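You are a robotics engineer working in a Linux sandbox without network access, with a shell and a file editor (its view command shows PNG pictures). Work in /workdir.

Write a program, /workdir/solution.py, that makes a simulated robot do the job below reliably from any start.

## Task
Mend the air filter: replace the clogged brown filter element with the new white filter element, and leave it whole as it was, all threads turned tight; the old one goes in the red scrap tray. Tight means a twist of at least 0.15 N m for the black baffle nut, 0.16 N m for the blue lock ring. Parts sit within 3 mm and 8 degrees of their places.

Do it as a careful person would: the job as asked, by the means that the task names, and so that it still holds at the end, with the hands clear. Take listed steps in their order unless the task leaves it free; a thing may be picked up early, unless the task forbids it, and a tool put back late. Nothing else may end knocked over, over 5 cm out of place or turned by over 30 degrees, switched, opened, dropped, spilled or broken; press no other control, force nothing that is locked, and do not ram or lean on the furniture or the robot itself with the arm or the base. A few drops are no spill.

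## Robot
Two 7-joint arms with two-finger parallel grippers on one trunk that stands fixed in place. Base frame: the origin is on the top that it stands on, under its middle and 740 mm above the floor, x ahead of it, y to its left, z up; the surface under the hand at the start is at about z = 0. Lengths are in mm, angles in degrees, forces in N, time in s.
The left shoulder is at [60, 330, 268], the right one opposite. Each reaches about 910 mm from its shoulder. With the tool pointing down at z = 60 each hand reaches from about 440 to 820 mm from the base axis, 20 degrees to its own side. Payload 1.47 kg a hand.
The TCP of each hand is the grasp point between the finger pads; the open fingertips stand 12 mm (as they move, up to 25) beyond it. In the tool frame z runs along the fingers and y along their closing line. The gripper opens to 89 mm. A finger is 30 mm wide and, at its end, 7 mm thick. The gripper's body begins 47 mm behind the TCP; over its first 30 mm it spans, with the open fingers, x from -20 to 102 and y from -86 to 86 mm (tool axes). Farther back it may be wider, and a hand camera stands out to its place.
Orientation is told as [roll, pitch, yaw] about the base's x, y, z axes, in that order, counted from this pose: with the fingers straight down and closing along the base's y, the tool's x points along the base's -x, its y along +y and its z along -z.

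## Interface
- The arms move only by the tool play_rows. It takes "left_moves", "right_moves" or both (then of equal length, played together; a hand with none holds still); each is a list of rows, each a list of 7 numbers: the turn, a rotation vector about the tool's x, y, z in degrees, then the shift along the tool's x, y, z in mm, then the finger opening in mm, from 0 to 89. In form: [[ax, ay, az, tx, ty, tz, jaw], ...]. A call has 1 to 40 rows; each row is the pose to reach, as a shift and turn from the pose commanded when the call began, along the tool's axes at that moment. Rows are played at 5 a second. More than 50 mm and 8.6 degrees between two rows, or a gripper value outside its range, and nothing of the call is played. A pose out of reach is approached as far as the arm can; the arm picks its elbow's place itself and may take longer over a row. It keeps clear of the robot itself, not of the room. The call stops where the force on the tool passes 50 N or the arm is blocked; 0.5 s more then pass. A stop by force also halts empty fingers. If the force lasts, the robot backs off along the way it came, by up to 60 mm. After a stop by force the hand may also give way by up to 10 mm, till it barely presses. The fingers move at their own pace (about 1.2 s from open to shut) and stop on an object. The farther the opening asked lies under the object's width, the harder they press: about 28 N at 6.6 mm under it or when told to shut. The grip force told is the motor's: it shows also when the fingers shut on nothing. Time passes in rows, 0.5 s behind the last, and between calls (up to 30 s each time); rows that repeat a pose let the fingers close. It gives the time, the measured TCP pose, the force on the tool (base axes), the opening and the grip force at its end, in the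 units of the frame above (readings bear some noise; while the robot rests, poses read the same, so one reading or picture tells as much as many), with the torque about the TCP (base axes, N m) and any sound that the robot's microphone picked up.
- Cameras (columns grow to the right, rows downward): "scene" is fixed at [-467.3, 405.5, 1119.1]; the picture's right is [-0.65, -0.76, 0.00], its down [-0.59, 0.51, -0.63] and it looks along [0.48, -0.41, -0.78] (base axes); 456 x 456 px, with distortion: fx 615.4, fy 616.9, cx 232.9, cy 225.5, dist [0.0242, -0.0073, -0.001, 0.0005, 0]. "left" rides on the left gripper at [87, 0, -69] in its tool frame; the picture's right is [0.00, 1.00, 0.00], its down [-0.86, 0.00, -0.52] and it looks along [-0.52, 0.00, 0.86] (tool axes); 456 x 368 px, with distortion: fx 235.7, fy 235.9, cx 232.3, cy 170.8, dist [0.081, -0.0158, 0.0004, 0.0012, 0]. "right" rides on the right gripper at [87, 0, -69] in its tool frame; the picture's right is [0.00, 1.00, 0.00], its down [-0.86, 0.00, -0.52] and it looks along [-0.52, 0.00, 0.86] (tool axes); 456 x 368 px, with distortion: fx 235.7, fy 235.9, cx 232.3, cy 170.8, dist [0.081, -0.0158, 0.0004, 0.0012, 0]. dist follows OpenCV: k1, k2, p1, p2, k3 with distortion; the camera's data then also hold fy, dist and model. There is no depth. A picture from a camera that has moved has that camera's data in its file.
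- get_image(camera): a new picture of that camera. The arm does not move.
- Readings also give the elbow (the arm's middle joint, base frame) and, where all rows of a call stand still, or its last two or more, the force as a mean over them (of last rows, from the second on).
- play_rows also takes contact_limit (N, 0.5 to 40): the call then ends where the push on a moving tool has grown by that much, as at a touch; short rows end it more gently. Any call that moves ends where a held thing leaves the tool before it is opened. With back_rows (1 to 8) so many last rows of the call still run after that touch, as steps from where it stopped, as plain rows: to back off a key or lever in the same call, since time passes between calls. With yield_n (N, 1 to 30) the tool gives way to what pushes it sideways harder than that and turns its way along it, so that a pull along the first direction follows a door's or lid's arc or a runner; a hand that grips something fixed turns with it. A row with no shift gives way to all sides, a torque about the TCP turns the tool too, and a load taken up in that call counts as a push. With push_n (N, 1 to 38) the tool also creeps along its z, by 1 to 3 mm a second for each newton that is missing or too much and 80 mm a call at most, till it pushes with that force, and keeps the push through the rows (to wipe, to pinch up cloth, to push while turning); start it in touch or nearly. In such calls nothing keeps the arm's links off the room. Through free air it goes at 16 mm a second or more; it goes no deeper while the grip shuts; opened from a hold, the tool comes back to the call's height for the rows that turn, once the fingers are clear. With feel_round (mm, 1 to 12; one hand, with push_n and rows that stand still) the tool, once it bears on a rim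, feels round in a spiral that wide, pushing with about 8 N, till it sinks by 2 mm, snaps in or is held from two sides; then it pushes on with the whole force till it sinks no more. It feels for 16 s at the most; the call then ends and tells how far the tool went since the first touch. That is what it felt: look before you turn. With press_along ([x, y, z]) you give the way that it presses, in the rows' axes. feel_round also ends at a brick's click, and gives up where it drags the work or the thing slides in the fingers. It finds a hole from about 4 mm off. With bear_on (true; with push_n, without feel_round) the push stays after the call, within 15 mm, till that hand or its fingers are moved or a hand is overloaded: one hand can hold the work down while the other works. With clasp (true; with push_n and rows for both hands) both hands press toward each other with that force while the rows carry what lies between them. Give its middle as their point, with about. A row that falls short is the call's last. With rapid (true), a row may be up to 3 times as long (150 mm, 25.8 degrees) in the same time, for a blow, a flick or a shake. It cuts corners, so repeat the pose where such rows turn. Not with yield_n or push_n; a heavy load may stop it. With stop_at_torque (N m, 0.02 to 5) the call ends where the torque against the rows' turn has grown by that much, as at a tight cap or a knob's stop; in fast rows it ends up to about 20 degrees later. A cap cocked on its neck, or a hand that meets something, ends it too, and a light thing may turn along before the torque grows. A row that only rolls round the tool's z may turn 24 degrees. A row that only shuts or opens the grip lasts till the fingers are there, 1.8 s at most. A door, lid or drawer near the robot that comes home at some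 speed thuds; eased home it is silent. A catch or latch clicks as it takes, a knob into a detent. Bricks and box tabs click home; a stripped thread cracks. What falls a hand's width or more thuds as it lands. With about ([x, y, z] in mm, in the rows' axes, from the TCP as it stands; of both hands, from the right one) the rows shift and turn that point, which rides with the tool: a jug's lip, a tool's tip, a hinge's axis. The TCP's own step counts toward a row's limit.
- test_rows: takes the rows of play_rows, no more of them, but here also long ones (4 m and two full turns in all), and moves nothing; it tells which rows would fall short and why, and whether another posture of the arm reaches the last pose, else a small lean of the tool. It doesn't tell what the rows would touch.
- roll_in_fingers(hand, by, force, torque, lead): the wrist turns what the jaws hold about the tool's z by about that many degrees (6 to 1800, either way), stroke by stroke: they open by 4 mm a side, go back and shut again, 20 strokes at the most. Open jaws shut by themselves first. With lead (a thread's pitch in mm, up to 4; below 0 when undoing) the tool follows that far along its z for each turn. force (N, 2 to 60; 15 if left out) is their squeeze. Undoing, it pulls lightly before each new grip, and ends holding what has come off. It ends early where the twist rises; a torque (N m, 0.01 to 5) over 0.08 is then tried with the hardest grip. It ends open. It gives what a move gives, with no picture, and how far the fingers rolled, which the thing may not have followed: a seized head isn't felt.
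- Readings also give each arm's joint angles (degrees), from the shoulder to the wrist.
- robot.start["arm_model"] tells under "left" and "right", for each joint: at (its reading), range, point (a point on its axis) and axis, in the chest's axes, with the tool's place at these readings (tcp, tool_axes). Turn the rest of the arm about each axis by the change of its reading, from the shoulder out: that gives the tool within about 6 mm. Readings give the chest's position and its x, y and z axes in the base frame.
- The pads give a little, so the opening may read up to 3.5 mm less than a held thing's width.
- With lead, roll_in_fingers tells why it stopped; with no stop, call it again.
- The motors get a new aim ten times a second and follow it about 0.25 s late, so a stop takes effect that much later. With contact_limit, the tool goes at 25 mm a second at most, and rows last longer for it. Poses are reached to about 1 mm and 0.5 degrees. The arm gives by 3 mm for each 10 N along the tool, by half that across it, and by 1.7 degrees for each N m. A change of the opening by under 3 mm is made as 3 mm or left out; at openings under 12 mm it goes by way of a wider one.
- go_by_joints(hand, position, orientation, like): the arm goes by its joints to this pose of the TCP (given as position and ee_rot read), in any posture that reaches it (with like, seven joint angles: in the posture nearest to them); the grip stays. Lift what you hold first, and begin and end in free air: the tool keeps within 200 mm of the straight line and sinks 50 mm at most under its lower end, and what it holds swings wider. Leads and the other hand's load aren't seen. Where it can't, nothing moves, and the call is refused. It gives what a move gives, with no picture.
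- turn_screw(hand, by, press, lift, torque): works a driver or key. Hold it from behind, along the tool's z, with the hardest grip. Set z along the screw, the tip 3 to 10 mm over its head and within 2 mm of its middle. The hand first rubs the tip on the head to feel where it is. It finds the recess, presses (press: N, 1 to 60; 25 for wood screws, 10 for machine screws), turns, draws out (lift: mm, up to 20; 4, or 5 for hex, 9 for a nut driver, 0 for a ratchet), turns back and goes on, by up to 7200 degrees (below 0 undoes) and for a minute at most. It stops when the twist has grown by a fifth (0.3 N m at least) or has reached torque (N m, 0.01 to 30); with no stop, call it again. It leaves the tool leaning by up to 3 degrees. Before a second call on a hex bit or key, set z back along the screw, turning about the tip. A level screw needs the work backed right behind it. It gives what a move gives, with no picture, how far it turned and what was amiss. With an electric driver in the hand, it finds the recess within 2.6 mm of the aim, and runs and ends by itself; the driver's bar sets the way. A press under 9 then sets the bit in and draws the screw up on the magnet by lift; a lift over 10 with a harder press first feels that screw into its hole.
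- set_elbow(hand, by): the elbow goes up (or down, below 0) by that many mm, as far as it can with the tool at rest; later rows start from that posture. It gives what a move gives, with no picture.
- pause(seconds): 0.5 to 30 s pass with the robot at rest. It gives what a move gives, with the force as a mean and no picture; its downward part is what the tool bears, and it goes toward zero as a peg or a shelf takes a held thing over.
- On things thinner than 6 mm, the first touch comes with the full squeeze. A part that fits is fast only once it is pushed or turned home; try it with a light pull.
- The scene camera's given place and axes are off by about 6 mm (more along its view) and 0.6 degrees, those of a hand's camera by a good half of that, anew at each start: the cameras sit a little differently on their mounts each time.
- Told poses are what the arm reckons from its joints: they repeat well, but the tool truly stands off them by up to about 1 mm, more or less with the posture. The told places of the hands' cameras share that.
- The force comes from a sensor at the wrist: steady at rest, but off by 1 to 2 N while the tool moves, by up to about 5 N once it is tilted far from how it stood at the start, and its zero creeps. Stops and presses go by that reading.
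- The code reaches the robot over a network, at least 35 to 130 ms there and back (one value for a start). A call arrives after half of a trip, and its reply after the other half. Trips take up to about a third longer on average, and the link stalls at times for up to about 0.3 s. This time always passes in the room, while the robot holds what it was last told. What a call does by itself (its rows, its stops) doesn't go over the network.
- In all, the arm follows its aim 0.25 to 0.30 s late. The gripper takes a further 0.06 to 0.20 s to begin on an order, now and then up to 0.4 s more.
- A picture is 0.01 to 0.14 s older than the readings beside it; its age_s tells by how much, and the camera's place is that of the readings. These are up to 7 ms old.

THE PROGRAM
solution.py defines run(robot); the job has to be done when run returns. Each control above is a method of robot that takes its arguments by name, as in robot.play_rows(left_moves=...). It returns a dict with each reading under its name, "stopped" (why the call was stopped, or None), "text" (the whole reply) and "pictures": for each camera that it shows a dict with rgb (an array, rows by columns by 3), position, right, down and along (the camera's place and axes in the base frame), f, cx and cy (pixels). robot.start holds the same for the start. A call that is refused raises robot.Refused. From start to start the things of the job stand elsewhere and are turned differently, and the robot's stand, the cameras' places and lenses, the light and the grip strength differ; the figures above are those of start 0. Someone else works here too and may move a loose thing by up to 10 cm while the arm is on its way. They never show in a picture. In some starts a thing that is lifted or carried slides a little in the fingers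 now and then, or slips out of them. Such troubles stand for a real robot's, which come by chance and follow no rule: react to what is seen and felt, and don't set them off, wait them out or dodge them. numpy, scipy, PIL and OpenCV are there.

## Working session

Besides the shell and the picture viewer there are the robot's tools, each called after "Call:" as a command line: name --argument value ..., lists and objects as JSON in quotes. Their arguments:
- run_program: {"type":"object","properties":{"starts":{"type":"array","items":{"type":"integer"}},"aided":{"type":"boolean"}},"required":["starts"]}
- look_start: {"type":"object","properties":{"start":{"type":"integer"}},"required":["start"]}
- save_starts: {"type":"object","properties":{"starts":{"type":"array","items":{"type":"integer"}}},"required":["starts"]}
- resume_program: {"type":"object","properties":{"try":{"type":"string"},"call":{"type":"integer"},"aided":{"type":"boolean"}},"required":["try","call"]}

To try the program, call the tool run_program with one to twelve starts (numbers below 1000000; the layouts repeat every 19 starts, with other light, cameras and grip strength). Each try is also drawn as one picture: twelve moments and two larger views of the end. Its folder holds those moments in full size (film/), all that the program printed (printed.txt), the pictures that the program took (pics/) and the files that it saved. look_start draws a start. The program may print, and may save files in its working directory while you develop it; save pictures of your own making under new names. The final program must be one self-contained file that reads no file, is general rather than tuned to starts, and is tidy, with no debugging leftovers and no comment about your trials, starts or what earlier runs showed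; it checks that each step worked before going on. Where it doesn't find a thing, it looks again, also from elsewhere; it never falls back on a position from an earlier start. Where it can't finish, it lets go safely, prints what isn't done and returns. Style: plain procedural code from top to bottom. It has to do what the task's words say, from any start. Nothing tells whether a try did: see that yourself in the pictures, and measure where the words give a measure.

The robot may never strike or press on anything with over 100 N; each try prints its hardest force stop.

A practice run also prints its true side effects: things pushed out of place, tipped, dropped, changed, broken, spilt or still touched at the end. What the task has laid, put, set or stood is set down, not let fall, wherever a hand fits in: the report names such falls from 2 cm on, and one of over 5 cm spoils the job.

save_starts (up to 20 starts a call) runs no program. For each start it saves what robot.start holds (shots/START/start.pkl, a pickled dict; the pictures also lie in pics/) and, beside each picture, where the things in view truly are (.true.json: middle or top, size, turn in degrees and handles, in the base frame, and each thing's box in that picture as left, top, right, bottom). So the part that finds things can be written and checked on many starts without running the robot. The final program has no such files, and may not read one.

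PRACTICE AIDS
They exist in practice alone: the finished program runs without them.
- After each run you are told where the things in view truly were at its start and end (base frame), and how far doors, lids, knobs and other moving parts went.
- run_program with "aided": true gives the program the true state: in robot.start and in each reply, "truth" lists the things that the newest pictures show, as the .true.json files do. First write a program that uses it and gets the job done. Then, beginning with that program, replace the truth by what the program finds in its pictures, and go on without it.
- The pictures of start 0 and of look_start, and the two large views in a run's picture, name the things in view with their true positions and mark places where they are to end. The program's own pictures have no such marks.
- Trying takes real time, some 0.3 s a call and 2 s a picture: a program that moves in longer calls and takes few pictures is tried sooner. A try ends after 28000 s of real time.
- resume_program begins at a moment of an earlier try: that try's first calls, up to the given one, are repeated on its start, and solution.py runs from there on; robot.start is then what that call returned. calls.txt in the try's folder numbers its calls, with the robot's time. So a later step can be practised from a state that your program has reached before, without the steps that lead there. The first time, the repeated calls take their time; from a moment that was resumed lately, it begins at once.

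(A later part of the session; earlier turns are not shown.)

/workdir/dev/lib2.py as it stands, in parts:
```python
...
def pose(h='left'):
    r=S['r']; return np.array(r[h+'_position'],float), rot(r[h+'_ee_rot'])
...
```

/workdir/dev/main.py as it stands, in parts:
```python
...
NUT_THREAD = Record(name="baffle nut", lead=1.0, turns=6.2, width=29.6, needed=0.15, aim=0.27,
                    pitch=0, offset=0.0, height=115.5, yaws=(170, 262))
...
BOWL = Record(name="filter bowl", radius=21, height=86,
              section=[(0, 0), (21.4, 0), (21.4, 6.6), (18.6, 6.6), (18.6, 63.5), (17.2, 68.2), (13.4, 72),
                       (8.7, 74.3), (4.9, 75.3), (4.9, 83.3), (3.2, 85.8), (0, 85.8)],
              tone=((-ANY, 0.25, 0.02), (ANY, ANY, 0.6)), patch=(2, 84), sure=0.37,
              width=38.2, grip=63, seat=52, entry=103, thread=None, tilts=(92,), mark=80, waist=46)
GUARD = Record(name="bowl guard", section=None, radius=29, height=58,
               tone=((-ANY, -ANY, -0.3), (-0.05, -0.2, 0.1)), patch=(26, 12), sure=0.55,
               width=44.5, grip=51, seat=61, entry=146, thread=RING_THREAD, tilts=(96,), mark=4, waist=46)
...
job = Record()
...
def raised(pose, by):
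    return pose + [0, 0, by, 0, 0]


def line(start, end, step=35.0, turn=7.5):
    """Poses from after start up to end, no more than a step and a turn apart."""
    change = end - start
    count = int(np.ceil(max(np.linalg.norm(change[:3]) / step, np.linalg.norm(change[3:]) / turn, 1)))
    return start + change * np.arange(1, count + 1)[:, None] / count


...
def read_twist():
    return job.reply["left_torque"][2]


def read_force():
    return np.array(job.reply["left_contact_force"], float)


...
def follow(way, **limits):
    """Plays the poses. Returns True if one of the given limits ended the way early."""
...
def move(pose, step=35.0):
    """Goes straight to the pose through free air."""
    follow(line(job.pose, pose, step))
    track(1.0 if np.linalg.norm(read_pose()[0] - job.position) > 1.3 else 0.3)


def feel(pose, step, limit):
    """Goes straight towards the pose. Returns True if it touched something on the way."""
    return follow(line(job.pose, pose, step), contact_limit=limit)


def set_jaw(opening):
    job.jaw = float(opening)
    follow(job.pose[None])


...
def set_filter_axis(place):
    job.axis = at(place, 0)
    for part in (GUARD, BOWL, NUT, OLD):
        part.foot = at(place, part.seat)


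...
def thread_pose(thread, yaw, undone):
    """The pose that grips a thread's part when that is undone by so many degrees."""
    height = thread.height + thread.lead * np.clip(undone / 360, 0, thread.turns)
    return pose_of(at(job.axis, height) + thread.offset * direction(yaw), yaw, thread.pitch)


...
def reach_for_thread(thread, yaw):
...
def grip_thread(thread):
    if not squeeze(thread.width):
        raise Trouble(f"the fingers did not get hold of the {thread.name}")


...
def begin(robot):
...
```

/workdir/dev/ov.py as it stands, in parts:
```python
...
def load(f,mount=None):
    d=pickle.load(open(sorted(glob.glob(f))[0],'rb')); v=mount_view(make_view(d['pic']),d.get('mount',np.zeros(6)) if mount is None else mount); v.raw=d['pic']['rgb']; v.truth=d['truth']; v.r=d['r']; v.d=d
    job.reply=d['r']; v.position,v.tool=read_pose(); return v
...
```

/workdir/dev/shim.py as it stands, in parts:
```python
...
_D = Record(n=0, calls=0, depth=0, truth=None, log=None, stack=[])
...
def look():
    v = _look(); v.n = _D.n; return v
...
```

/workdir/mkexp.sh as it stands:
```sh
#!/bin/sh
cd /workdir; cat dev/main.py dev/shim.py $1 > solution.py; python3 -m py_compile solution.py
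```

```bash
cd /workdir && grep -nE '^ *(<|!|SLIP)' runs/036_start2/log.txt | cut -c1-230 | sed -n 1,60p; grep -nE '^ *(<|!|SLIP)' runs/036_start3/log.txt | cut -c1-230 | sed -n 1,80p
```

```text
9:  < spot_standing bowl guard {foot=[ 142.61 -119.76   61.  ] axis=[0. 0. 1.] merit=59.46 score=0.68} TRUTH [[140.0, -120.0, 90.0], 0, [61.0, 119.0]]
11:  < spot_standing new element {foot=[274.02  63.23   0.  ] axis=[0. 0. 1.] merit=33.19 score=0.68} TRUTH [[274.0, 62.0, 18.0], 0, [0.0, 36.0]]
13:  < spot_tray  False  TRAY None None
19:  < spot_standing bowl guard {foot=[ 143.62 -118.01   61.  ] axis=[0. 0. 1.] merit=75.65 score=0.77} TRUTH [[140.0, -120.0, 90.0], 0, [61.0, 119.0]]
21:  < spot_standing new element {foot=[274.9   60.62   0.  ] axis=[0. 0. 1.] merit=24.18 score=0.76} TRUTH [[274.0, 62.0, 18.0], 0, [0.0, 36.0]]
23:  < spot_tray  True  TRAY [385.39 202.3    4.  ] [[386.0, 202.0, 18.0], 0, [0.0, 35.0]]
29:  < spot_standing bowl guard {foot=None axis=[0. 0. 1.] score=0.00 merit=-inf} TRUTH [[140.0, -120.0, 90.0], 0, [61.0, 119.0]]
31:  < spot_standing new element {foot=[275.31  61.86   0.  ] axis=[0. 0. 1.] merit=48.35 score=0.70} TRUTH [[274.0, 62.0, 18.0], 0, [0.0, 36.0]]
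32:< survey  (view1, view2, view3) 
58:< calibrate  None axis [ 140.3  -120.23    0.  ] mount [ 1.8  -0.04 -1.98 -0.01 -0.4   0.39] TRUTH [[140.0, -120.0, 61.0], 0, [53.0, 69.0]]
111:        < choose_grip bowl guard {pose=[ 140.3  -120.23  112.    225.      0.  ] width=44.50 pitch=0.00} 
122:      < hover_over bowl guard {pose=[ 140.3  -120.23  112.    225.      0.  ] width=44.50 pitch=0.00} 
127:      < seen_slide bowl guard 0.10 TRUTH [[140.0, -120.0, 90.0], 0, [61.0, 119.0]] held [ 0.19  0.   51.1 ] 0.0 foot [ 139.94 -119.86   61.  ]
130:  < free_spot bowl guard ([155.  35.   0.], 225.00) 
135:      SLIP bowl guard [147.58 -42.68 224.4  225.     0.  ] 2.999999999961483
136:    ! travel the bowl guard slipped out of the fingers
137:  ! lower_onto the bowl guard slipped out of the fingers
138:! set_aside the bowl guard slipped out of the fingers
150:          < best_rest bowl guard {foot=[151.93  31.4   30.54] axis=[-0.19 -0.98 -0.1 ] merit=8.73 score=0.45} TRUTH [[152.0, 44.0, 26.0], 99, [-7.0, 60.0]]
155:          < best_rest bowl guard {foot=[152.59  22.84  30.54] axis=[ 0.05  0.99 -0.1 ] merit=32.77 score=0.52} TRUTH [[152.0, 44.0, 26.0], 99, [-7.0, 60.0]]
164:          < best_rest bowl guard {foot=[150.21  22.89  30.54] axis=[ 0.13  0.99 -0.1 ] merit=20.01 score=0.44} TRUTH [[152.0, 44.0, 26.0], 99, [-7.0, 60.0]]
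166:          < best_rest bowl guard {foot=[158.46  51.35   0.  ] axis=[0. 0. 1.] merit=-20.36 score=0.35} TRUTH [[152.0, 44.0, 26.0], 99, [-7.0, 60.0]]
177:          < best_rest bowl guard {foot=[174.8   56.55  30.54] axis=[-0.53 -0.84 -0.1 ] merit=33.24 score=0.51} TRUTH [[152.0, 44.0, 26.0], 99, [-7.0, 60.0]]
191:          < best_rest bowl guard {foot=[150.38  23.08  30.54] axis=[ 0.12  0.99 -0.1 ] merit=16.51 score=0.47} TRUTH [[152.0, 44.0, 26.0], 99, [-7.0, 60.0]]
193:          < best_rest bowl guard {foot=[144.76  73.32   0.  ] axis=[0. 0. 1.] merit=-36.52 score=0.18} TRUTH [[152.0, 44.0, 26.0], 99, [-7.0, 60.0]]
201:          < best_rest bowl guard {foot=[151.97  25.97  30.54] axis=[ 0.11  0.99 -0.1 ] merit=46.16 score=0.50} TRUTH [[152.0, 44.0, 26.0], 99, [-7.0, 60.0]]
213:          < best_rest bowl guard {foot=[150.26  22.85  30.54] axis=[ 0.09  0.99 -0.1 ] merit=25.68 score=0.47} TRUTH [[152.0, 44.0, 26.0], 99, [-7.0, 60.0]]
215:          < best_rest bowl guard {foot=None axis=[0. 0. 1.] score=0.00 merit=-inf} TRUTH [[152.0, 44.0, 26.0], 99, [-7.0, 60.0]]
222:          < best_rest bowl guard {foot=None axis=[0. 0. 1.] score=0.00 merit=-inf} TRUTH [[152.0, 44.0, 26.0], 99, [-7.0, 60.0]]
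230:          < best_rest bowl guard {foot=[153.08  43.18   0.  ] axis=[0. 0. 1.] merit=12.97 score=0.48} TRUTH [[152.0, 44.0, 26.0], 99, [-7.0, 60.0]]
243:          < best_rest bowl guard {foot=[146.08  61.24  30.54] axis=[ 0.14 -0.98 -0.1 ] merit=-18.86 score=0.33} TRUTH [[152.0, 44.0, 26.0], 99, [-7.0, 60.0]]
245:          < best_rest bowl guard {foot=[150.17  86.26   0.  ] axis=[0. 0. 1.] merit=-38.69 score=0.16} TRUTH [[152.0, 44.0, 26.0], 99, [-7.0, 60.0]]
254:          < best_rest bowl guard {foot=[174.81  54.51  30.54] axis=[-0.56 -0.82 -0.1 ] merit=25.57 score=0.50} TRUTH [[152.0, 44.0, 26.0], 99, [-7.0, 60.0]]
265:          < best_rest bowl guard {foot=[157.83  23.87  30.54] axis=[-0.06  0.99 -0.1 ] merit=-23.48 score=0.37} TRUTH [[152.0, 44.0, 26.0], 99, [-7.0, 60.0]]
267:          < best_rest bowl guard {foot=[146.63  88.     0.  ] axis=[0. 0. 1.] merit=-41.03 score=0.15} TRUTH [[152.0, 44.0, 26.0], 99, [-7.0, 60.0]]
276:          < best_rest bowl guard {foot=None axis=[0. 0. 1.] score=0.00 merit=-inf} TRUTH [[152.0, 44.0, 26.0], 99, [-7.0, 60.0]]
283:          < best_rest bowl guard {foot=[151.1   22.01  30.54] axis=[ 0.14  0.98 -0.1 ] merit=25.72 score=0.49} TRUTH [[152.0, 44.0, 26.0], 99, [-7.0, 60.0]]
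294:          < best_rest bowl guard {foot=[149.96  22.59  30.54] axis=[ 0.13  0.99 -0.1 ] merit=9.28 score=0.45} TRUTH [[152.0, 44.0, 26.0], 99, [-7.0, 60.0]]
296:          < best_rest bowl guard {foot=[166.26  52.42   0.  ] axis=[0. 0. 1.] merit=-23.01 score=0.35} TRUTH [[152.0, 44.0, 26.0], 99, [-7.0, 60.0]]
297:        ! locate I cannot find the bowl guard
298:      ! hover_over I cannot find the bowl guard
299:    ! pick_up I cannot find the bowl guard
300:  ! take I cannot find the bowl guard
301:! set_aside I cannot find the bowl guard
313:          < best_rest bowl guard {foot=[149.23  22.97  30.54] axis=[ 0.14  0.98 -0.1 ] merit=20.41 score=0.49} TRUTH [[152.0, 44.0, 26.0], 99, [-7.0, 60.0]]
322:          < best_rest bowl guard {foot=[150.36  21.86  30.54] axis=[ 0.11  0.99 -0.1 ] merit=19.61 score=0.47} TRUTH [[152.0, 44.0, 26.0], 99, [-7.0, 60.0]]
324:          < best_rest bowl guard {foot=[146.1   72.59   0.  ] axis=[0. 0. 1.] merit=-29.48 score=0.21} TRUTH [[152.0, 44.0, 26.0], 99, [-7.0, 60.0]]
331:          < best_rest bowl guard {foot=[150.22  22.75  30.54] axis=[ 0.1   0.99 -0.1 ] merit=24.74 score=0.46} TRUTH [[152.0, 44.0, 26.0], 99, [-7.0, 60.0]]
340:          < best_rest bowl guard {foot=[150.58  23.22  30.54] axis=[ 0.08  0.99 -0.1 ] merit=-16.34 score=0.43} TRUTH [[152.0, 44.0, 26.0], 99, [-7.0, 60.0]]
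342:          < best_rest bowl guard {foot=[160.85  55.81   0.  ] axis=[0. 0. 1.] merit=-9.82 score=0.44} TRUTH [[152.0, 44.0, 26.0], 99, [-7.0, 60.0]]
353:          < best_rest bowl guard {foot=[120.97  35.89  30.54] axis=[ 0.99  0.05 -0.1 ] merit=33.78 score=0.51} TRUTH [[152.0, 44.0, 26.0], 99, [-7.0, 60.0]]
367:          < best_rest bowl guard {foot=[152.46  40.08  30.54] axis=[ 0.13  0.99 -0.1 ] merit=-4.42 score=0.43} TRUTH [[152.0, 44.0, 26.0], 99, [-7.0, 60.0]]
369:          < best_rest bowl guard {foot=[174.49  56.57  30.54] axis=[-0.51 -0.85 -0.1 ] merit=31.30 score=0.52} TRUTH [[152.0, 44.0, 26.0], 99, [-7.0, 60.0]]
379:          < best_rest bowl guard {foot=[152.61  37.78  30.54] axis=[ 0.11  0.99 -0.1 ] merit=-13.66 score=0.42} TRUTH [[152.0, 44.0, 26.0], 99, [-7.0, 60.0]]
388:          < best_rest bowl guard {foot=[152.54  24.8   30.54] axis=[ 0.08  0.99 -0.1 ] merit=49.44 score=0.52} TRUTH [[152.0, 44.0, 26.0], 99, [-7.0, 60.0]]
402:          < best_rest bowl guard {foot=[150.46  23.31  30.54] axis=[ 0.09  0.99 -0.1 ] merit=-1.09 score=0.42} TRUTH [[152.0, 44.0, 26.0], 99, [-7.0, 60.0]]
404:          < best_rest bowl guard {foot=None axis=[0. 0. 1.] score=0.00 merit=-inf} TRUTH [[152.0, 44.0, 26.0], 99, [-7.0, 60.0]]
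411:          < best_rest bowl guard {foot=None axis=[0. 0. 1.] score=0.00 merit=-inf} TRUTH [[152.0, 44.0, 26.0], 99, [-7.0, 60.0]]
419:          < best_rest bowl guard {foot=[154.31  26.35  30.54] axis=[-0.3   0.95 -0.1 ] merit=12.68 score=0.49} TRUTH [[152.0, 44.0, 26.0], 99, [-7.0, 60.0]]
432:          < best_rest bowl guard {foot=[152.02  39.03  30.54] axis=[ 0.08  0.99 -0.1 ] merit=-19.28 score=0.42} TRUTH [[152.0, 44.0, 26.0], 99, [-7.0, 60.0]]
8:  < spot_standing bowl guard {foot=[ 189.24 -166.7    61.  ] axis=[0. 0. 1.] merit=72.16 score=0.69} TRUTH [[190.0, -170.0, 90.0], 0, [61.0, 119.0]]
10:  < spot_standing new element {foot=[116.19 -48.57   0.  ] axis=[0. 0. 1.] merit=44.61 score=0.71} TRUTH [[117.0, -51.0, 18.0], 0, [0.0, 36.0]]
12:  < spot_tray  True  TRAY [275.25 112.77   4.  ] [[279.0, 116.0, 18.0], 0, [0.0, 35.0]]
18:  < spot_standing bowl guard {foot=[ 188.81 -162.31   61.  ] axis=[0. 0. 1.] merit=82.35 score=0.74} TRUTH [[190.0, -170.0, 90.0], 0, [61.0, 119.0]]
20:  < spot_standing new element {foot=[116.81 -44.92   0.  ] axis=[0. 0. 1.] merit=45.95 score=0.73} TRUTH [[117.0, -51.0, 18.0], 0, [0.0, 36.0]]
26:  < spot_standing bowl guard {foot=[ 211.45 -109.46   61.  ] axis=[0. 0. 1.] merit=-30.49 score=0.18} TRUTH [[190.0, -170.0, 90.0], 0, [61.0, 119.0]]
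28:  < spot_standing new element {foot=[521.3  306.71   0.  ] axis=[0. 0. 1.] merit=0.69 score=0.32} TRUTH [[117.0, -51.0, 18.0], 0, [0.0, 36.0]]
29:< survey  (view1, view2, view3) 
56:< calibrate  None axis [ 190.26 -169.38    0.  ] mount [-0.22  0.54 -4.18 -0.4  -0.1  -0.22] TRUTH [[190.0, -170.0, 61.0], 0, [53.0, 69.0]]
109:        < choose_grip bowl guard {pose=[ 190.26 -169.38  112.    225.      0.  ] width=44.50 pitch=0.00} 
123:      < hover_over bowl guard {pose=[ 190.26 -169.38  112.    225.      0.  ] width=44.50 pitch=0.00} 
128:      < seen_slide bowl guard 0.65 TRUTH [[190.0, -170.0, 90.0], 0, [61.0, 119.0]] held [ 0.05  0.   51.2 ] 0.0 foot [ 190.1  -169.23   61.  ]
131:  < free_spot bowl guard ([290. -55.   0.], 225.00) 
139:    < seen_slide bowl guard -0.47 TRUTH [[289.0, -56.0, 56.0], 0, [27.0, 86.0]] held [ 0.05  0.   51.2 ] 0.0 foot [289.96 -54.96  27.5 ]
146:    < fit_resting bowl guard {foot=[290.03 -55.33   0.5 ] axis=[0. 0. 1.] merit=87.42 score=0.73} 
147:  < see_again bowl guard True TRUTH [[290.0, -56.0, 29.0], 0, [0.0, 58.0]] mid [290.03 -55.33  29.5 ] tilt 0
153:        < choose_grip filter bowl {pose=[ 190.26 -169.38  115.    225.      0.  ] width=38.20 pitch=0.00} 
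159:      < hover_over filter bowl {pose=[ 190.26 -169.38  115.    225.      0.  ] width=38.20 pitch=0.00} 
164:      < seen_slide filter bowl 0.57 TRUTH [[190.0, -170.0, 95.0], 0, [52.0, 138.0]] held [-0.09 -0.   63.3 ] 0.0 foot [ 190.49 -169.41   52.  ]
167:  < free_spot filter bowl ([425. 155.   0.], 225.00) 
171:      SLIP filter bowl [ 190.26 -169.38  207.5   225.      0.  ] 0.0
172:    ! travel the filter bowl slipped out of the fingers
173:  ! lower_onto the filter bowl slipped out of the fingers
174:! set_aside the filter bowl slipped out of the fingers
186:          < best_rest filter bowl {foot=[ 392.7  -208.07    0.  ] axis=[0. 0. 1.] merit=-13.50 score=0.24} TRUTH [[188.0, -169.0, 100.0], 8, [54.0, 147.0]]
191:          < best_rest filter bowl {foot=[ 187.59 -167.14   62.  ] axis=[0. 0. 1.] merit=23.02 score=0.57} TRUTH [[188.0, -169.0, 100.0], 8, [54.0, 147.0]]
199:          < best_rest filter bowl {foot=[ 191.53 -171.55   62.  ] axis=[0. 0. 1.] merit=11.77 score=0.44} TRUTH [[188.0, -169.0, 100.0], 8, [54.0, 147.0]]
200:        < locate filter bowl None TRUTH [[188.0, -169.0, 100.0], 8, [54.0, 147.0]] mid [ 191.53 -171.55  105.  ] tilt 0
202:        < choose_grip filter bowl {pose=[ 191.53 -171.55  125.    225.      0.  ] width=38.20 pitch=0.00} 
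207:      < hover_over filter bowl {pose=[ 191.53 -171.55  125.    225.      0.  ] width=38.20 pitch=0.00} 
212:      < seen_slide filter bowl 4.75 TRUTH [[192.0, -171.0, 102.0], 1, [59.0, 145.0]] held [ 0.24  0.   63.4 ] 0.0 foot [ 191.06 -171.17   62.  ]
215:  < free_spot filter bowl ([455. 140.   0.], 225.00) 
229:    < seen_slide filter bowl -0.28 TRUTH [[455.0, 140.0, 75.0], 1, [32.0, 119.0]] held [ 0.24  0.   63.4 ] 0.0 foot [454.79 139.49  35.5 ]
236:    < fit_resting filter bowl {foot=[457.32 141.74   3.7 ] axis=[0. 0. 1.] merit=47.38 score=0.68} 
237:  < see_again filter bowl True TRUTH [[456.0, 140.0, 43.0], 0, [0.0, 86.0]] mid [457.32 141.74  46.7 ] tilt 0
357:        < choose_grip baffle nut {pose=[ 190.26 -169.38  121.7   225.      0.  ] width=29.60 pitch=0.00} 
362:      < hover_over baffle nut {pose=[ 190.26 -169.38  121.7   225.      0.  ] width=29.60 pitch=0.00} 
367:      < seen_slide baffle nut 0.14 TRUTH [[190.0, -170.0, 101.0], 0, [94.0, 109.0]] held [-0.41  0.   27.2 ] 0.0 foot [ 189.95 -169.06   94.2 ]
370:  < free_spot baffle nut ([185.   5.   0.], 225.00) 
374:      SLIP baffle nut [ 190.26 -169.38  140.85  225.      0.  ] 0.0
375:    ! travel the baffle nut slipped out of the fingers
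376:  ! lower_onto the baffle nut slipped out of the fingers
377:! set_aside the baffle nut slipped out of the fingers
389:          < best_rest baffle nut {foot=[ 111.88 -247.87   14.99] axis=[-0.86  0.51  0.03] merit=34.84 score=0.57} TRUTH [[190.0, -170.0, 101.0], 0, [94.0, 108.0]]
416:          ! travel the arm cannot go to [ 106. -244.  160.  225.    0.] (it found no way there; nothing moved)
418:          < best_rest baffle nut {foot=[ 190.47 -169.53   94.2 ] axis=[0. 0. 1.] merit=26.95 score=0.71} TRUTH [[190.0, -170.0, 101.0], 0, [94.0, 108.0]]
426:          < best_rest baffle nut {foot=[ 190.15 -169.53   94.2 ] axis=[0. 0. 1.] merit=50.88 score=0.68} TRUTH [[190.0, -170.0, 101.0], 0, [94.0, 108.0]]
427:        < locate baffle nut None TRUTH [[190.0, -170.0, 101.0], 0, [94.0, 108.0]] mid [ 190.15 -169.53  101.45] tilt 0
429:        < choose_grip baffle nut {pose=[ 190.15 -169.53  121.7   225.      0.  ] width=29.60 pitch=0.00} 
434:      < hover_over baffle nut {pose=[ 190.15 -169.53  121.7   225.      0.  ] width=29.60 pitch=0.00} 
439:      < seen_slide baffle nut 0.11 TRUTH [[190.0, -170.0, 101.0], 0, [94.0, 108.0]] held [-0.16 -0.   27.8 ] 0.0 foot [ 190.29 -169.65   94.2 ]
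445:    ! pick_up the baffle nut did not come off
446:  ! take the baffle nut did not come off
447:! set_aside the baffle nut did not come off
477:        < choose_grip baffle nut {pose=[ 190.29 -169.61  121.4   225.      0.  ] width=29.60 pitch=0.00} 
482:      < hover_over baffle nut {pose=[ 190.29 -169.61  121.4   225.      0.  ] width=29.60 pitch=0.00} 
487:      < seen_slide baffle nut 0.07 TRUTH [[190.0, -170.0, 101.0], 0, [94.0, 108.0]] held [-0.34  0.   27.6 ] 0.0 foot [ 190.19 -169.54   93.9 ]
493:    ! pick_up the baffle nut did not come off
494:  ! take the baffle nut did not come off
495:! set_aside the baffle nut did not come off
525:        < choose_grip baffle nut {pose=[ 190.19 -169.54  121.4   225.      0.  ] width=29.60 pitch=0.00} 
530:      < hover_over baffle nut {pose=[ 190.19 -169.54  121.4   225.      0.  ] width=29.60 pitch=0.00} 
535:      < seen_slide baffle nut -0.12 TRUTH [[190.0, -170.0, 101.0], 0, [94.0, 108.0]] held [ 0.  -0.  28.1] 0.0 foot [ 190.27 -169.63   93.9 ]
541:    ! pick_up the baffle nut did not come off
542:  ! take the baffle nut did not come off
543:! set_aside the baffle nut did not come off
573:        < choose_grip baffle nut {pose=[ 190.23 -169.6   121.2   225.      0.  ] width=29.60 pitch=0.00} 
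578:      < hover_over baffle nut {pose=[ 190.23 -169.6   121.2   225.      0.  ] width=29.60 pitch=0.00} 
583:      < seen_slide baffle nut -0.61 TRUTH [[190.0, -170.0, 101.0], 0, [94.0, 108.0]] held [ 0.1  0.  27.9] 0.0 foot [ 190.17 -169.53   93.7 ]
589:    ! pick_up the baffle nut did not come off
590:  ! take the baffle nut did not come off
591:! set_aside the baffle nut did not come off
```

```bash
cd /workdir && sed -n 345,378p runs/036_start3/log.txt | cut -c1-250; echo ....; sed -n 428,500p runs/036_start3/log.txt | cut -c1-290
```

```text
  #242 play 1 t 470.6 [190.2, -169.8, 121.7] [-0.1, -0.3, -98.1] F [0.0, 0.4, -0.2] T [-0.05, -0.01, 0.02] w 40.7 0.1 E [98.2, 205.1, 535.1] 
  #243 play 13 t 474.0 [190.2, -169.3, 122.2] [0.0, -0.2, 170.1] F [-0.1, 0.4, 0.0] T [-0.04, -0.03, 0.03] w 40.7 0.0 E [109.1, 207.1, 535.0] 
  #244 play 1 t 475.3 [190.2, -169.6, 122.4] [0.0, -0.1, 170.1] F [-0.1, -0.1, 0.3] T [-0.04, -0.01, 0.03] w 29.2 27.1 E [109.1, 207.1, 535.0] 
  #245 play 10 t 477.9 [190.3, -169.7, 122.4] [0.0, -0.3, -121.0] F [-0.3, 0.5, 0.0] T [-0.07, -0.02, 0.02] w 29.2 27.4 E [98.9, 204.9, 535.0] 
  #246 play 1 t 479.2 [190.3, -169.7, 122.3] [0.0, -0.3, -121.1] F [0.0, 0.5, -0.1] T [-0.06, -0.03, 0.03] w 40.3 0.0 E [98.9, 204.9, 535.0] 
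  #247 play 3 t 480.5 [190.0, -168.8, 154.0] [0.0, -0.3, -121.1] F [0.1, 0.4, -0.2] T [-0.06, -0.01, 0.01] w 40.3 0.0 E [95.0, 218.1, 542.2] 
> set_aside baffle nut
  > take baffle nut
    > unscrew baffle nut
    > pick_up baffle nut
      > hover_over baffle nut
        > choose_grip baffle nut
        < choose_grip baffle nut {pose=[ 190.26 -169.38  121.7   225.      0.  ] width=29.60 pitch=0.00} 
        #248 play 1 t 481.9 [190.7, -169.3, 153.7] [0.0, -0.3, -121.1] F [0.1, 0.3, -0.1] T [-0.05, 0.0, 0.02] w 49.2 0.1 E [95.0, 217.1, 541.0] 
        > travel [ 190.26 -169.38  150.7   225.      0.  ]
          #249 go_b 0 t 483.1 [190.2, -168.9, 150.5] [0.0, 0.1, -134.9] F [0.1, 0.4, -0.4] T [-0.04, 0.0, 0.02] w 49.2 0.0 E [97.0, 216.0, 540.8] 
        #250 play 1 t 483.9 [190.4, -169.2, 146.2] [0.0, 0.1, -134.8] F [0.2, 0.3, -0.2] T [-0.04, 0.01, 0.02] w 49.2 0.1 E [97.0, 215.0, 539.9] 
      < hover_over baffle nut {pose=[ 190.26 -169.38  121.7   225.      0.  ] width=29.60 pitch=0.00} 
      #251 play 5 t 485.6 [190.2, -168.7, 121.2] [-0.1, 0.1, -134.8] F [0.1, 0.4, 0.0] T [-0.04, -0.01, 0.02] w 49.2 0.1 E [101.0, 205.1, 535.0] 
      #252 play 1 t 487.5 [190.2, -168.8, 121.4] [0.0, 0.1, -134.8] F [0.1, 0.3, 0.3] T [-0.04, -0.02, 0.02] w 30.0 27.3 E [101.0, 205.1, 535.0] 
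      > seen_slide
        #253 picture 21
      < seen_slide baffle nut 0.14 TRUTH [[190.0, -170.0, 101.0], 0, [94.0, 109.0]] held [-0.41  0.   27.2 ] 0.0 foot [ 189.95 -169.06   94.2 ]
      #254 play 2 t 488.7 [190.5, -168.8, 131.1] [0.0, 0.1, -134.8] F [0.0, 0.3, -0.2] T [-0.04, -0.01, 0.01] w 30.0 27.6 E [98.9, 209.1, 537.1] 
  > free_spot baffle nut
  < free_spot baffle nut ([185.   5.   0.], 225.00) 
  > lower_onto [185.   5.   0.] 225.00
    > travel [185.29   5.29  41.55 225.     0.  ]
      #255 play 1 t 489.6 [189.9, -169.3, 141.1] [0.0, 0.1, -134.8] F [-0.1, 0.4, -0.4] T [-0.05, -0.02, 0.02] w 30.0 27.1 E [97.9, 212.8, 539.1] 
      SLIP baffle nut [ 190.26 -169.38  140.85  225.      0.  ] 0.0
    ! travel the baffle nut slipped out of the fingers
  ! lower_onto the baffle nut slipped out of the fingers
! set_aside the baffle nut slipped out of the fingers
> back_off
....
        > choose_grip baffle nut
        < choose_grip baffle nut {pose=[ 190.15 -169.53  121.7   225.      0.  ] width=29.60 pitch=0.00} 
        #288 play 1 t 539.7 [190.8, -169.8, 219.1] [-0.2, 0.1, 135.1] F [0.0, 0.5, -0.1] T [-0.07, -0.02, 0.02] w 49.2 0.0 E [99.9, 238.1, 548.0] 
        > travel [ 190.15 -169.53  150.7   225.      0.  ]
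          #289 go_b 0 t 542.3 [189.9, -169.5, 150.5] [-0.2, 0.0, -134.7] F [0.2, 0.6, 0.0] T [-0.08, 0.01, 0.02] w 49.2 0.1 E [104.0, 216.9, 540.0] 
        #290 play 1 t 543.1 [189.7, -169.5, 145.6] [-0.2, 0.0, -134.8] F [-0.2, 0.5, -0.3] T [-0.07, -0.04, 0.03] w 49.2 0.0 E [104.0, 216.0, 539.1] 
      < hover_over baffle nut {pose=[ 190.15 -169.53  121.7   225.      0.  ] width=29.60 pitch=0.00} 
      #291 play 5 t 544.7 [190.5, -169.4, 121.7] [-0.2, 0.0, -134.8] F [0.0, 0.5, 0.3] T [-0.07, -0.01, 0.02] w 49.2 0.1 E [105.0, 205.9, 535.1] 
      #292 play 1 t 546.7 [190.3, -169.5, 122.0] [0.2, 0.1, -134.8] F [0.2, 0.4, 0.2] T [-0.02, 0.03, 0.01] w 30.0 26.9 E [103.9, 206.1, 535.1] 
      > seen_slide
        #293 picture 25
      < seen_slide baffle nut 0.11 TRUTH [[190.0, -170.0, 101.0], 0, [94.0, 108.0]] held [-0.16 -0.   27.8 ] 0.0 foot [ 190.29 -169.65   94.2 ]
      #294 play 2 t 548.0 [190.3, -169.5, 121.8] [0.2, 0.1, -134.8] F [0.1, 0.1, 0.0] T [-0.09, 0.0, 0.02] w 30.0 27.1 E [103.9, 206.1, 535.1] stopped in row 2 (left hand): the force on the tool changed by as much as was asked; the commanded pose now lies on the row's line, as far along as
      #295 play 1 t 548.8 [190.4, -169.5, 121.7] [0.0, 0.0, -135.3] F [-0.5, 1.3, 0.5] T [-0.12, -0.14, 0.02] w 30.0 27.6 E [103.9, 206.1, 535.1] 
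      > let_go
        #296 play 1 t 550.0 [190.4, -169.5, 121.7] [0.0, 0.0, -135.3] F [0.0, 0.4, 0.1] T [-0.06, -0.02, 0.02] w 49.2 0.1 E [103.9, 206.1, 535.1] 
        #297 play 3 t 551.2 [190.5, -169.4, 151.0] [0.1, 0.0, -135.3] F [0.1, 0.2, -0.3] T [-0.04, -0.01, 0.01] w 49.2 0.2 E [99.9, 217.1, 540.9] 
    ! pick_up the baffle nut did not come off
  ! take the baffle nut did not come off
! set_aside the baffle nut did not come off
> back_off
  #298 play 2 t 552.2 [190.7, -169.6, 169.1] [0.1, 0.0, -135.3] F [-0.1, 0.4, -0.2] T [-0.06, -0.03, 0.02] w 49.2 0.0 E [97.0, 223.0, 543.0] 
> set_aside baffle nut
  > take baffle nut
    > unscrew baffle nut
      > travel [ 190.26 -169.38  153.7   170.      0.  ]
        #299 go_b 0 t 554.1 [190.0, -169.6, 154.1] [0.0, 0.0, 169.9] F [0.1, 0.5, 0.1] T [-0.07, 0.0, 0.02] w 49.2 0.0 E [100.9, 217.9, 541.0] 
      #300 play 1 t 555.3 [190.1, -169.5, 154.1] [0.0, 0.0, 169.9] F [0.1, 0.4, 0.1] T [-0.05, 0.0, 0.02] w 40.0 0.1 E [100.9, 217.9, 541.0] 
      #301 play 1 t 556.1 [190.3, -169.5, 148.6] [-0.1, -0.1, 169.9] F [0.1, 0.6, 0.0] T [-0.07, 0.0, 0.02] w 40.0 0.0 E [102.0, 215.9, 540.0] 
      #302 play 6 t 558.0 [190.2, -169.3, 121.0] [-0.1, -0.1, 170.0] F [0.1, 0.6, 0.2] T [-0.09, 0.0, 0.02] w 40.0 0.0 E [106.0, 206.0, 535.2] 
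      #303 play 1 t 559.9 [190.2, -170.0, 121.1] [0.2, 0.0, 169.9] F [-0.6, -2.3, 0.0] T [-0.11, 0.0, 0.04] w 29.6 27.5 E [106.0, 206.0, 535.2] 
      #304 play 13 t 563.1 [190.0, -169.2, 121.1] [0.0, 0.0, -98.4] F [-0.3, 0.7, 0.1] T [-0.08, 0.04, -0.22] w 30.0 27.8 E [94.1, 203.0, 535.1] 
      #305 play 1 t 564.4 [190.1, -169.2, 121.1] [0.0, 0.0, -97.8] F [0.2, 0.6, 0.0] T [-0.08, 0.01, 0.01] w 40.7 0.1 E [93.1, 202.9, 535.1] 
      #306 play 13 t 567.7 [190.6, -169.6, 121.3] [-0.1, 0.1, 169.9] F [0.1, 0.5, 0.2] T [-0.07, 0.0, 0.02] w 40.7 0.0 E [109.0, 207.1, 533.9] 
      #307 play 1 t 569.6 [190.2, -170.0, 121.2] [-0.1, 0.1, 169.9] F [-0.3, -3.1, 0.0] T [-0.01, 0.02, 0.05] w 29.6 27.2 E [109.0, 206.1, 534.0] 
      #308 play 13 t 572.9 [189.9, -168.7, 121.0] [0.0, 0.0, -98.3] F [-0.2, 0.5, 0.2] T [-0.07, -0.04, -0.23] w 30.0 28.2 E [91.9, 202.9, 534.9] 
      #309 play 1 t 574.1 [190.6, -169.3, 121.7] [0.0, 0.0, -97.7] F [0.1, 0.5, 0.1] T [-0.08, 0.0, 0.02] w 40.7 0.1 E [91.9, 202.9, 534.9] 
      #310 play 13 t 577.3 [190.5, -169.2, 121.2] [0.0, 0.0, 170.1] F [0.2, 0.7, 0.2] T [-0.09, 0.01, 0.01] w 40.7 0.1 E [106.9, 207.3, 535.0] 
      #311 play 1 t 579.3 [189.8, -169.9, 121.4] [0.1, 0.1, 170.1] F [-0.7, -2.5, 0.2] T [-0.06, -0.01, 0.03] w 29.6 27.1 E [106.9, 207.3, 535.0] 
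      #312 play 13 t 582.5 [190.0, -169.0, 121.4] [0.1, 0.1, -98.5] F [0.1, 0.3, 0.1] T [-0.1, -0.05, -0.21] w 30.0 27.5 E [94.1, 203.0, 535.0] 
      #313 play 1 t 583.7 [190.2, -169.9, 121.8] [0.1, 0.1, -97.9] F [0.0, 0.5, 0.3] T [-0.08, -0.01, 0.02] w 40.0 0.0 E [94.1, 203.0, 535.0] 
      #314 play 13 t 587.1 [190.0, -169.9, 121.6] [0.1, 0.1, 170.0] F [-0.1, 0.9, 0.0] T [-0.13, -0.03, 0.01] w 40.0 0.0 E [105.1, 207.0, 535.0] 
      #315 play 1 t 589.1 [190.0, -170.3, 121.9] [0.3, 0.2, 169.9] F [-0.8, -2.2, 0.0] T [-0.13, -0.02, 0.05] w 29.6 27.2 E [105.1, 207.0, 535.0] 
      #316 play 12 t 592.1 [190.0, -169.6, 121.9] [0.0, -0.1, -106.5] F [0.1, 0.4, 0.2] T [-0.08, 0.02, -0.35] w 29.6 28.1 E [94.2, 203.9, 536.0] 
      #317 play 1 t 593.4 [190.0, -169.6, 121.9] [0.0, -0.1, -105.9] F [0.2, 0.5, 0.2] T [-0.07, 0.02, 0.01] w 40.7 0.0 E [94.2, 203.9, 536.0] 
      #318 play 3 t 594.6 [190.4, -169.5, 154.5] [0.1, -0.2, -105.9] F [0.1, 0.7, 0.0] T [-0.11, 0.01, 0.02] w 40.7 0.1 E [90.9, 216.0, 541.1] 
    > pick_up baffle nut
      > hover_over baffle nut
        > choose_grip baffle nut
        < choose_grip baffle nut {pose=[ 190.29 -169.61  121.4   225.      0.  ] width=29.60 pitch=0.00} 
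        #319 play 1 t 595.9 [190.2, -169.6, 154.2] [0.0, -0.2, -106.0] F [0.3, 0.7, -0.1] T [-0.11, 0.03, 0.02] w 49.6 0.1 E [90.9, 216.0, 541.1] 
        > travel [ 190.29 -169.61  150.4   225.      0.  ]
          #320 go_b 0 t 597.3 [190.9, -169.3, 150.6] [0.0, -0.1, -134.9] F [0.0, 0.5, 0.1] T [-0.09, 0.0, 0.02] w 49.6 0.0 E [99.9, 217.1, 541.2] 
        #321 play 1 t 598.1 [190.3, -170.2, 145.4] [0.0, -0.1, -135.0] F [0.1, 0.6, 0.1] T [-0.1, 0.01, 0.03] w 49.6 0.1 E [100.9, 215.0, 539.1] 
      < hover_over baffle nut {pose=[ 190.29 -169.61  121.4   225.      0.  ] width=29.60 pitch=0.00} 
      #322 play 5 t 599.8 [190.7, -169.5, 121.4] [0.0, -0.1, -135.0] F [-0.1, 0.6, 0.0] T [-0.09, -0.04, 0.02] w 49.6 0.1 E [104.9, 205.7, 535.0] 
      #323 play 1 t 601.7 [190.5, -169.3, 121.5] [-0.1, -0.1, -135.1] F [0.2, 0.3, 0.2] T [-0.06, 0.02, -0.04] w 30.0 27.2 E [104.9, 205.7, 535.0] 
      > seen_slide
        #324 picture 26
      < seen_slide baffle nut 0.07 TRUTH [[190.0, -170.0, 101.0], 0, [94.0, 108.0]] held [-0.34  0.   27.6 ] 0.0 foot [ 190.19 -169.54   93.9 ]
      #325 play 3 t 603.2 [190.5, -169.3, 121.5] [-0.1, -0.1, -135.0] F [0.3, 0.1, 0.3] T [-0.08, 0.03, -0.01] w 30.0 27.1 E [104.9, 205.7, 535.0] stopped in row 3 (left hand): the force on the tool changed by as much as was asked; the commanded pose now lies on the row's line, as far alon
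      #326 play 1 t 604.0 [190.5, -169.3, 121.5] [-0.1, -0.1, -135.1] F [0.3, 0.2, 0.1] T [-0.06, 0.04, -0.04] w 30.0 27.2 E [104.9, 205.7, 535.0] 
      > let_go
        #327 play 1 t 605.2 [190.0, -169.8, 121.5] [0.4, 0.0, -135.1] F [-0.1, 0.7, 0.1] T [-0.11, -0.03, 0.01] w 50.0 0.1 E [104.1, 206.0, 535.1] 
        #328 play 3 t 606.5 [189.9, -169.6, 150.4] [0.4, 0.0, -135.1] F [0.2, 0.7, 0.1] T [-0.09, 0.02, 0.01] w 50.0 0.0 E [99.0, 218.2, 541.0] 
    ! pick_up the baffle nut did not come off
  ! take the baffle nut did not come off
! set_aside the baffle nut did not come off
> back_off
  #329 play 2 t 607.6 [189.7, -169.5, 168.5] [0.0, 0.2, -135.0] F [0.0, 0.7, -0.2] T [-0.1, 0.0, 0.02] w 50.0 0.0 E [97.1, 222.0, 542.9] 
> set_aside baffle nut
  > take baffle nut
    > unscrew baffle nut
```

```bash
cd /workdir && sed -n 295,306p runs/036_start3/calls.txt | cut -c1-200; python3 - <<'E'
import pickle,glob
for f in sorted(glob.glob('runs/036_start3/0*.pkl'))[19:]:
    d=pickle.load(open(f,'rb'))
    for t in d['truth'] or []:
        if 'nut' in t['name']: print(f, {k:v for k,v in t.items() if k not in('box','name')})
E
ls dev; cat dev/e3.py 2>/dev/null | head -40
```

```text
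295 544.7 s play_rows
296 546.7 s play_rows
297 546.7 s get_image
298 548.0 s play_rows
299 548.8 s play_rows
300 550.0 s play_rows
301 551.2 s play_rows
302 552.2 s play_rows
303 554.1 s go_by_joints
304 555.3 s play_rows
305 556.1 s play_rows
306 558.0 s play_rows
runs/036_start3/020_set_aside.pkl {'centre': [190.0, -170.0, 95.0], 'size': [30.0, 30.0, 14.0], 'yaw': -90.0, 'tilt': 0, 'foot_top_z': [88.0, 102.0]}
runs/036_start3/021_seen_slide.pkl {'centre': [190.0, -170.0, 101.0], 'size': [30.0, 30.0, 14.0], 'yaw': 27.0, 'tilt': 0, 'foot_top_z': [94.0, 109.0]}
runs/036_start3/022_locate.pkl {'centre': [190.0, -170.0, 101.0], 'size': [30.0, 30.0, 14.0], 'yaw': 27.0, 'tilt': 0, 'foot_top_z': [94.0, 108.0]}
runs/036_start3/023_locate.pkl {'centre': [190.0, -170.0, 101.0], 'size': [30.0, 30.0, 14.0], 'yaw': 27.0, 'tilt': 0, 'foot_top_z': [94.0, 108.0]}
runs/036_start3/024_locate.pkl {'centre': [190.0, -170.0, 101.0], 'size': [30.0, 30.0, 14.0], 'yaw': 27.0, 'tilt': 0, 'foot_top_z': [94.0, 108.0]}
runs/036_start3/025_seen_slide.pkl {'centre': [190.0, -170.0, 101.0], 'size': [30.0, 30.0, 14.0], 'yaw': 27.0, 'tilt': 0, 'foot_top_z': [94.0, 108.0]}
runs/036_start3/026_seen_slide.pkl {'centre': [190.0, -170.0, 101.0], 'size': [30.0, 30.0, 14.0], 'yaw': 30.0, 'tilt': 0, 'foot_top_z': [94.0, 108.0]}
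runs/036_start3/027_seen_slide.pkl {'centre': [190.0, -170.0, 101.0], 'size': [30.0, 30.0, 14.0], 'yaw': 30.0, 'tilt': 0, 'foot_top_z': [94.0, 108.0]}
runs/036_start3/028_seen_slide.pkl {'centre': [190.0, -170.0, 101.0], 'size': [30.0, 30.0, 14.0], 'yaw': 30.0, 'tilt': 0, 'foot_top_z': [94.0, 108.0]}
ang.py
crop.py
e1.py
e10.py
e11.py
e12.py
e13.py
e14.py
e15.py
e16.py
e17.py
e18.py
e2.py
e3.py
e4.py
e5.py
e6.py
e7.py
e8.py
e9.py
ed.py
elb.py
lib0.py
lib1.py
lib2.py
lib3.py
main.py
main_v1.py
main_v2.py
mont.py
ov.py
shim.py
slides.py
t1.py
t10.py
t11.py
t12.py
t13.py
t14.py
t15.py
t16.py
t17.py
t18.py
t19.py
t2.py
t20.py
t3.py
t4.py
t5.py
t6.py
t7.py
t8.py
t9.py
vis.py
def drop(part):
    rng=_D.rng
    foot,yaw=free_spot(part)
    travel(raised(job.pose,filter_top()+part.grip+8*(part is GUARD)+slack(part)-job.pose[2]))
    goal=holding_pose(foot,yaw) if part is not NEW else holding_pose(job.axis,yaw); goal[2]=job.pose[2]
    f=rng.uniform(0.3,0.9) if part is not NEW else rng.uniform(0,0.7)
    a=job.pose+(goal-job.pose)*f; b=a+(goal-job.pose)*60/np.linalg.norm((goal-job.pose)[:3])
    swing_to(a); job.held=None; job.jaw=part.width+3
    follow(line(job.pose,b,rng.choice([6,10,16])))
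    where=job.position; set_jaw(opening_for(part)); job.tried_poses=[]
    _D.stack.append('dropA '+part.name)
    travel(overlook(where,260)); look(); _D.stack.pop()
    t=[t for t in _D.truth if _NAMES[part.name] in t['name']]
    if not t:
        t=[t for t in job.robot.r.get_image(camera='scene')['truth'] if _NAMES[part.name] in t['name']]
    ring=[t for t in _D.truth if 'ring' in t['name']] if part is GUARD else []
    print(part.name[:10],where.round(),[{k:v for k,v in x.items() if k not in('name','size')} for x in t+ring])
    if t:
        c=np.array(t[0]['centre'])
        try:
            _D.stack.append('dropB '+part.name); travel(overlook(c,190)); look(); travel(overlook(c,150)); look()
        except NoWay: pass
        _D.stack.pop()
        job.places[part.name]=at(c,0) if apart(c,job.axis)>10 else None
def _run(robot):
    begin(robot); _D.rng=np.random.default_rng(int(abs(robot.start['left_position'][0]*10)))
    put_right_arm_away(); survey(); calibrate()
    unscrew(RING_THREAD, 0, RING_THREAD.turns + 0.12); job.ring_loose = True
    for part in (GUARD,BOWL,NUT,OLD,NEW):
        if part is NUT: unscrew(NUT_THREAD, 0, NUT_THREAD.turns + 0.15)
        pick_up(part); drop(part)
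```

```bash
cd /workdir && cat > dev/e19.py <<'E'
def _run(robot):
    begin(robot); job.axis=np.array([190.26,-169.38,0]); set_filter_axis(job.axis); GUARD.foot=np.array([290,-55.,0]); BOWL.foot=np.array([457,141.,0]); job.jaw=49.6
    job.pose[3]=225
    th=NUT_THREAD; th.undone=360*th.turns
    def tr(tag):
        look(); t=[t for t in _D.truth if 'nut' in t['name']][0]; print(tag,job.pose.round(1),read_force(),read_twist(),t['yaw'],t['foot_top_z'])
    reach_for_thread(th,230); grip_thread(th); tr('gripped')
    # turn back without pull, then with a pull
    for k in range(3):
        follow(np.array([job.pose+[0,0,0,4,0]]*3)); tr('ccw')
    for k in range(3):
        follow(np.array([job.pose+[0,0,1.2,0,0]]*3)); tr('pull')
    follow(np.array([job.pose+[0,0,0,4,0]]*3)); tr('ccw')
    follow(np.array([job.pose+[0,0,0,4,0]]*3)); tr('ccw')
    set_jaw(41); move(thread_pose(th,250,th.undone)); grip_thread(th)
    for d in (15,30,60):
        follow(line(job.pose,job.pose-[0,0,0,d,0])); tr('cw %d'%d)
        follow(line(job.pose,job.pose+[0,0,0,d+6,0])); tr('back')
        p=job.pose.copy()
        s=feel(raised(job.pose,6),2,8); tr('lift %s'%s)
        if not s: return
        set_jaw(41); move(thread_pose(th,250,th.undone)); grip_thread(th)
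E
./mkexp.sh dev/e19.py
```

```text
(no output)
```

Call:
resume_program --try "036_start3" --call 301 --aided true

```text
start 3: the program ran to its end; ended at 587 s after 40 calls; force stops 0; side effects: af baffle is still touched; picture: runs/037_start3/film.png
truly, at the start (base frame, mm): new white filter element middle [117.0, -51.0, 18.0], turned -118.0 degrees; clear filter bowl middle [190.0, -170.0, 95.0], turned -90.0 degrees; grey bowl guard middle [190.0, -170.0, 90.0], turned -90.0 degrees; black baffle nut middle [190.0, -170.0, 95.0], turned -90.0 degrees; blue lock ring middle [190.0, -170.0, 61.0], turned -90.0 degrees; clogged brown filter element middle [190.0, -170.0, 70.0], turned -90.0 degrees; scrap top [279.0, 116.0, 4.0], turned 158.0 degrees; leaflet middle [474.0, -180.0, 133.0], turned -89.0 degrees; red scrap tray middle [279.0, 116.0, 18.0], turned 158.0 degrees
truly, at the end (base frame, mm): new white filter element middle [117.0, -51.0, 18.0], turned -118.0 degrees; grey bowl guard middle [290.0, -56.0, 29.0], turned -90.0 degrees; black baffle nut middle [191.0, -170.0, 107.0], turned 41.0 degrees; blue lock ring middle [290.0, -56.0, 8.0], turned -45.0 degrees; clogged brown filter element middle [190.0, -170.0, 70.0], turned -90.0 degrees; leaflet middle [474.0, -180.0, 133.0], turned -89.0 degrees; red scrap tray middle [279.0, 116.0, 18.0], turned 158.0 degrees
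gripped [ 190.3 -169.4  121.7  230.     0. ] [0.1 0.5 0.2] 0.01 27.0 [94.0, 108.0]
ccw [ 190.3 -169.4  121.7  234.     0. ] [0.1 0.5 0.1] 0.02 31.0 [94.0, 109.0]
ccw [ 190.3 -169.4  121.7  238.     0. ] [0.1 0.5 0.1] 0.02 35.0 [94.0, 108.0]
ccw [ 190.3 -169.4  121.7  242.     0. ] [0.1 0.6 0. ] 0.03 39.0 [94.0, 108.0]
pull [ 190.3 -169.4  122.9  242.     0. ] [-0.2  0.5  0. ] 0.02 39.0 [95.0, 109.0]
pull [ 190.3 -169.4  124.1  242.     0. ] [ 0.1  0.4 -0.1] 0.02 39.0 [96.0, 110.0]
pull [ 190.3 -169.4  125.3  242.     0. ] [0.2 0.6 0.1] 0.02 39.0 [98.0, 112.0]
ccw [ 190.3 -169.4  125.3  246.     0. ] [ 0.2  0.6 -0.1] 0.02 43.0 [97.0, 112.0]
ccw [ 190.3 -169.4  125.3  250.     0. ] [0.  0.5 0. ] 0.01 47.0 [97.0, 112.0]
cw 15 [ 190.3 -169.4  121.7  235.     0. ] [0.2 0.  0. ] 0.03 32.0 [94.0, 108.0]
back [ 190.3 -169.4  121.7  256.     0. ] [0.2 0.3 0. ] -0.38 35.0 [94.0, 108.0]
lift True [ 189.8 -169.4  121.2  255.7   -0.1] [0.  0.  0.3] -0.08 36.0 [94.0, 108.0]
cw 30 [ 190.3 -169.4  121.7  220.     0. ] [ 0.7 -1.9 -2.1] 0.01 5.0 [94.0, 108.0]
back [ 190.3 -169.4  121.7  256.     0. ] [-0.1  2.1  2.6] 0.01 41.0 [97.0, 112.0]
lift False [ 190.3 -169.4  127.7  256.     0. ] [ 0.1  0.6 -0.2] 0.02 41.0 [100.0, 115.0]
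```

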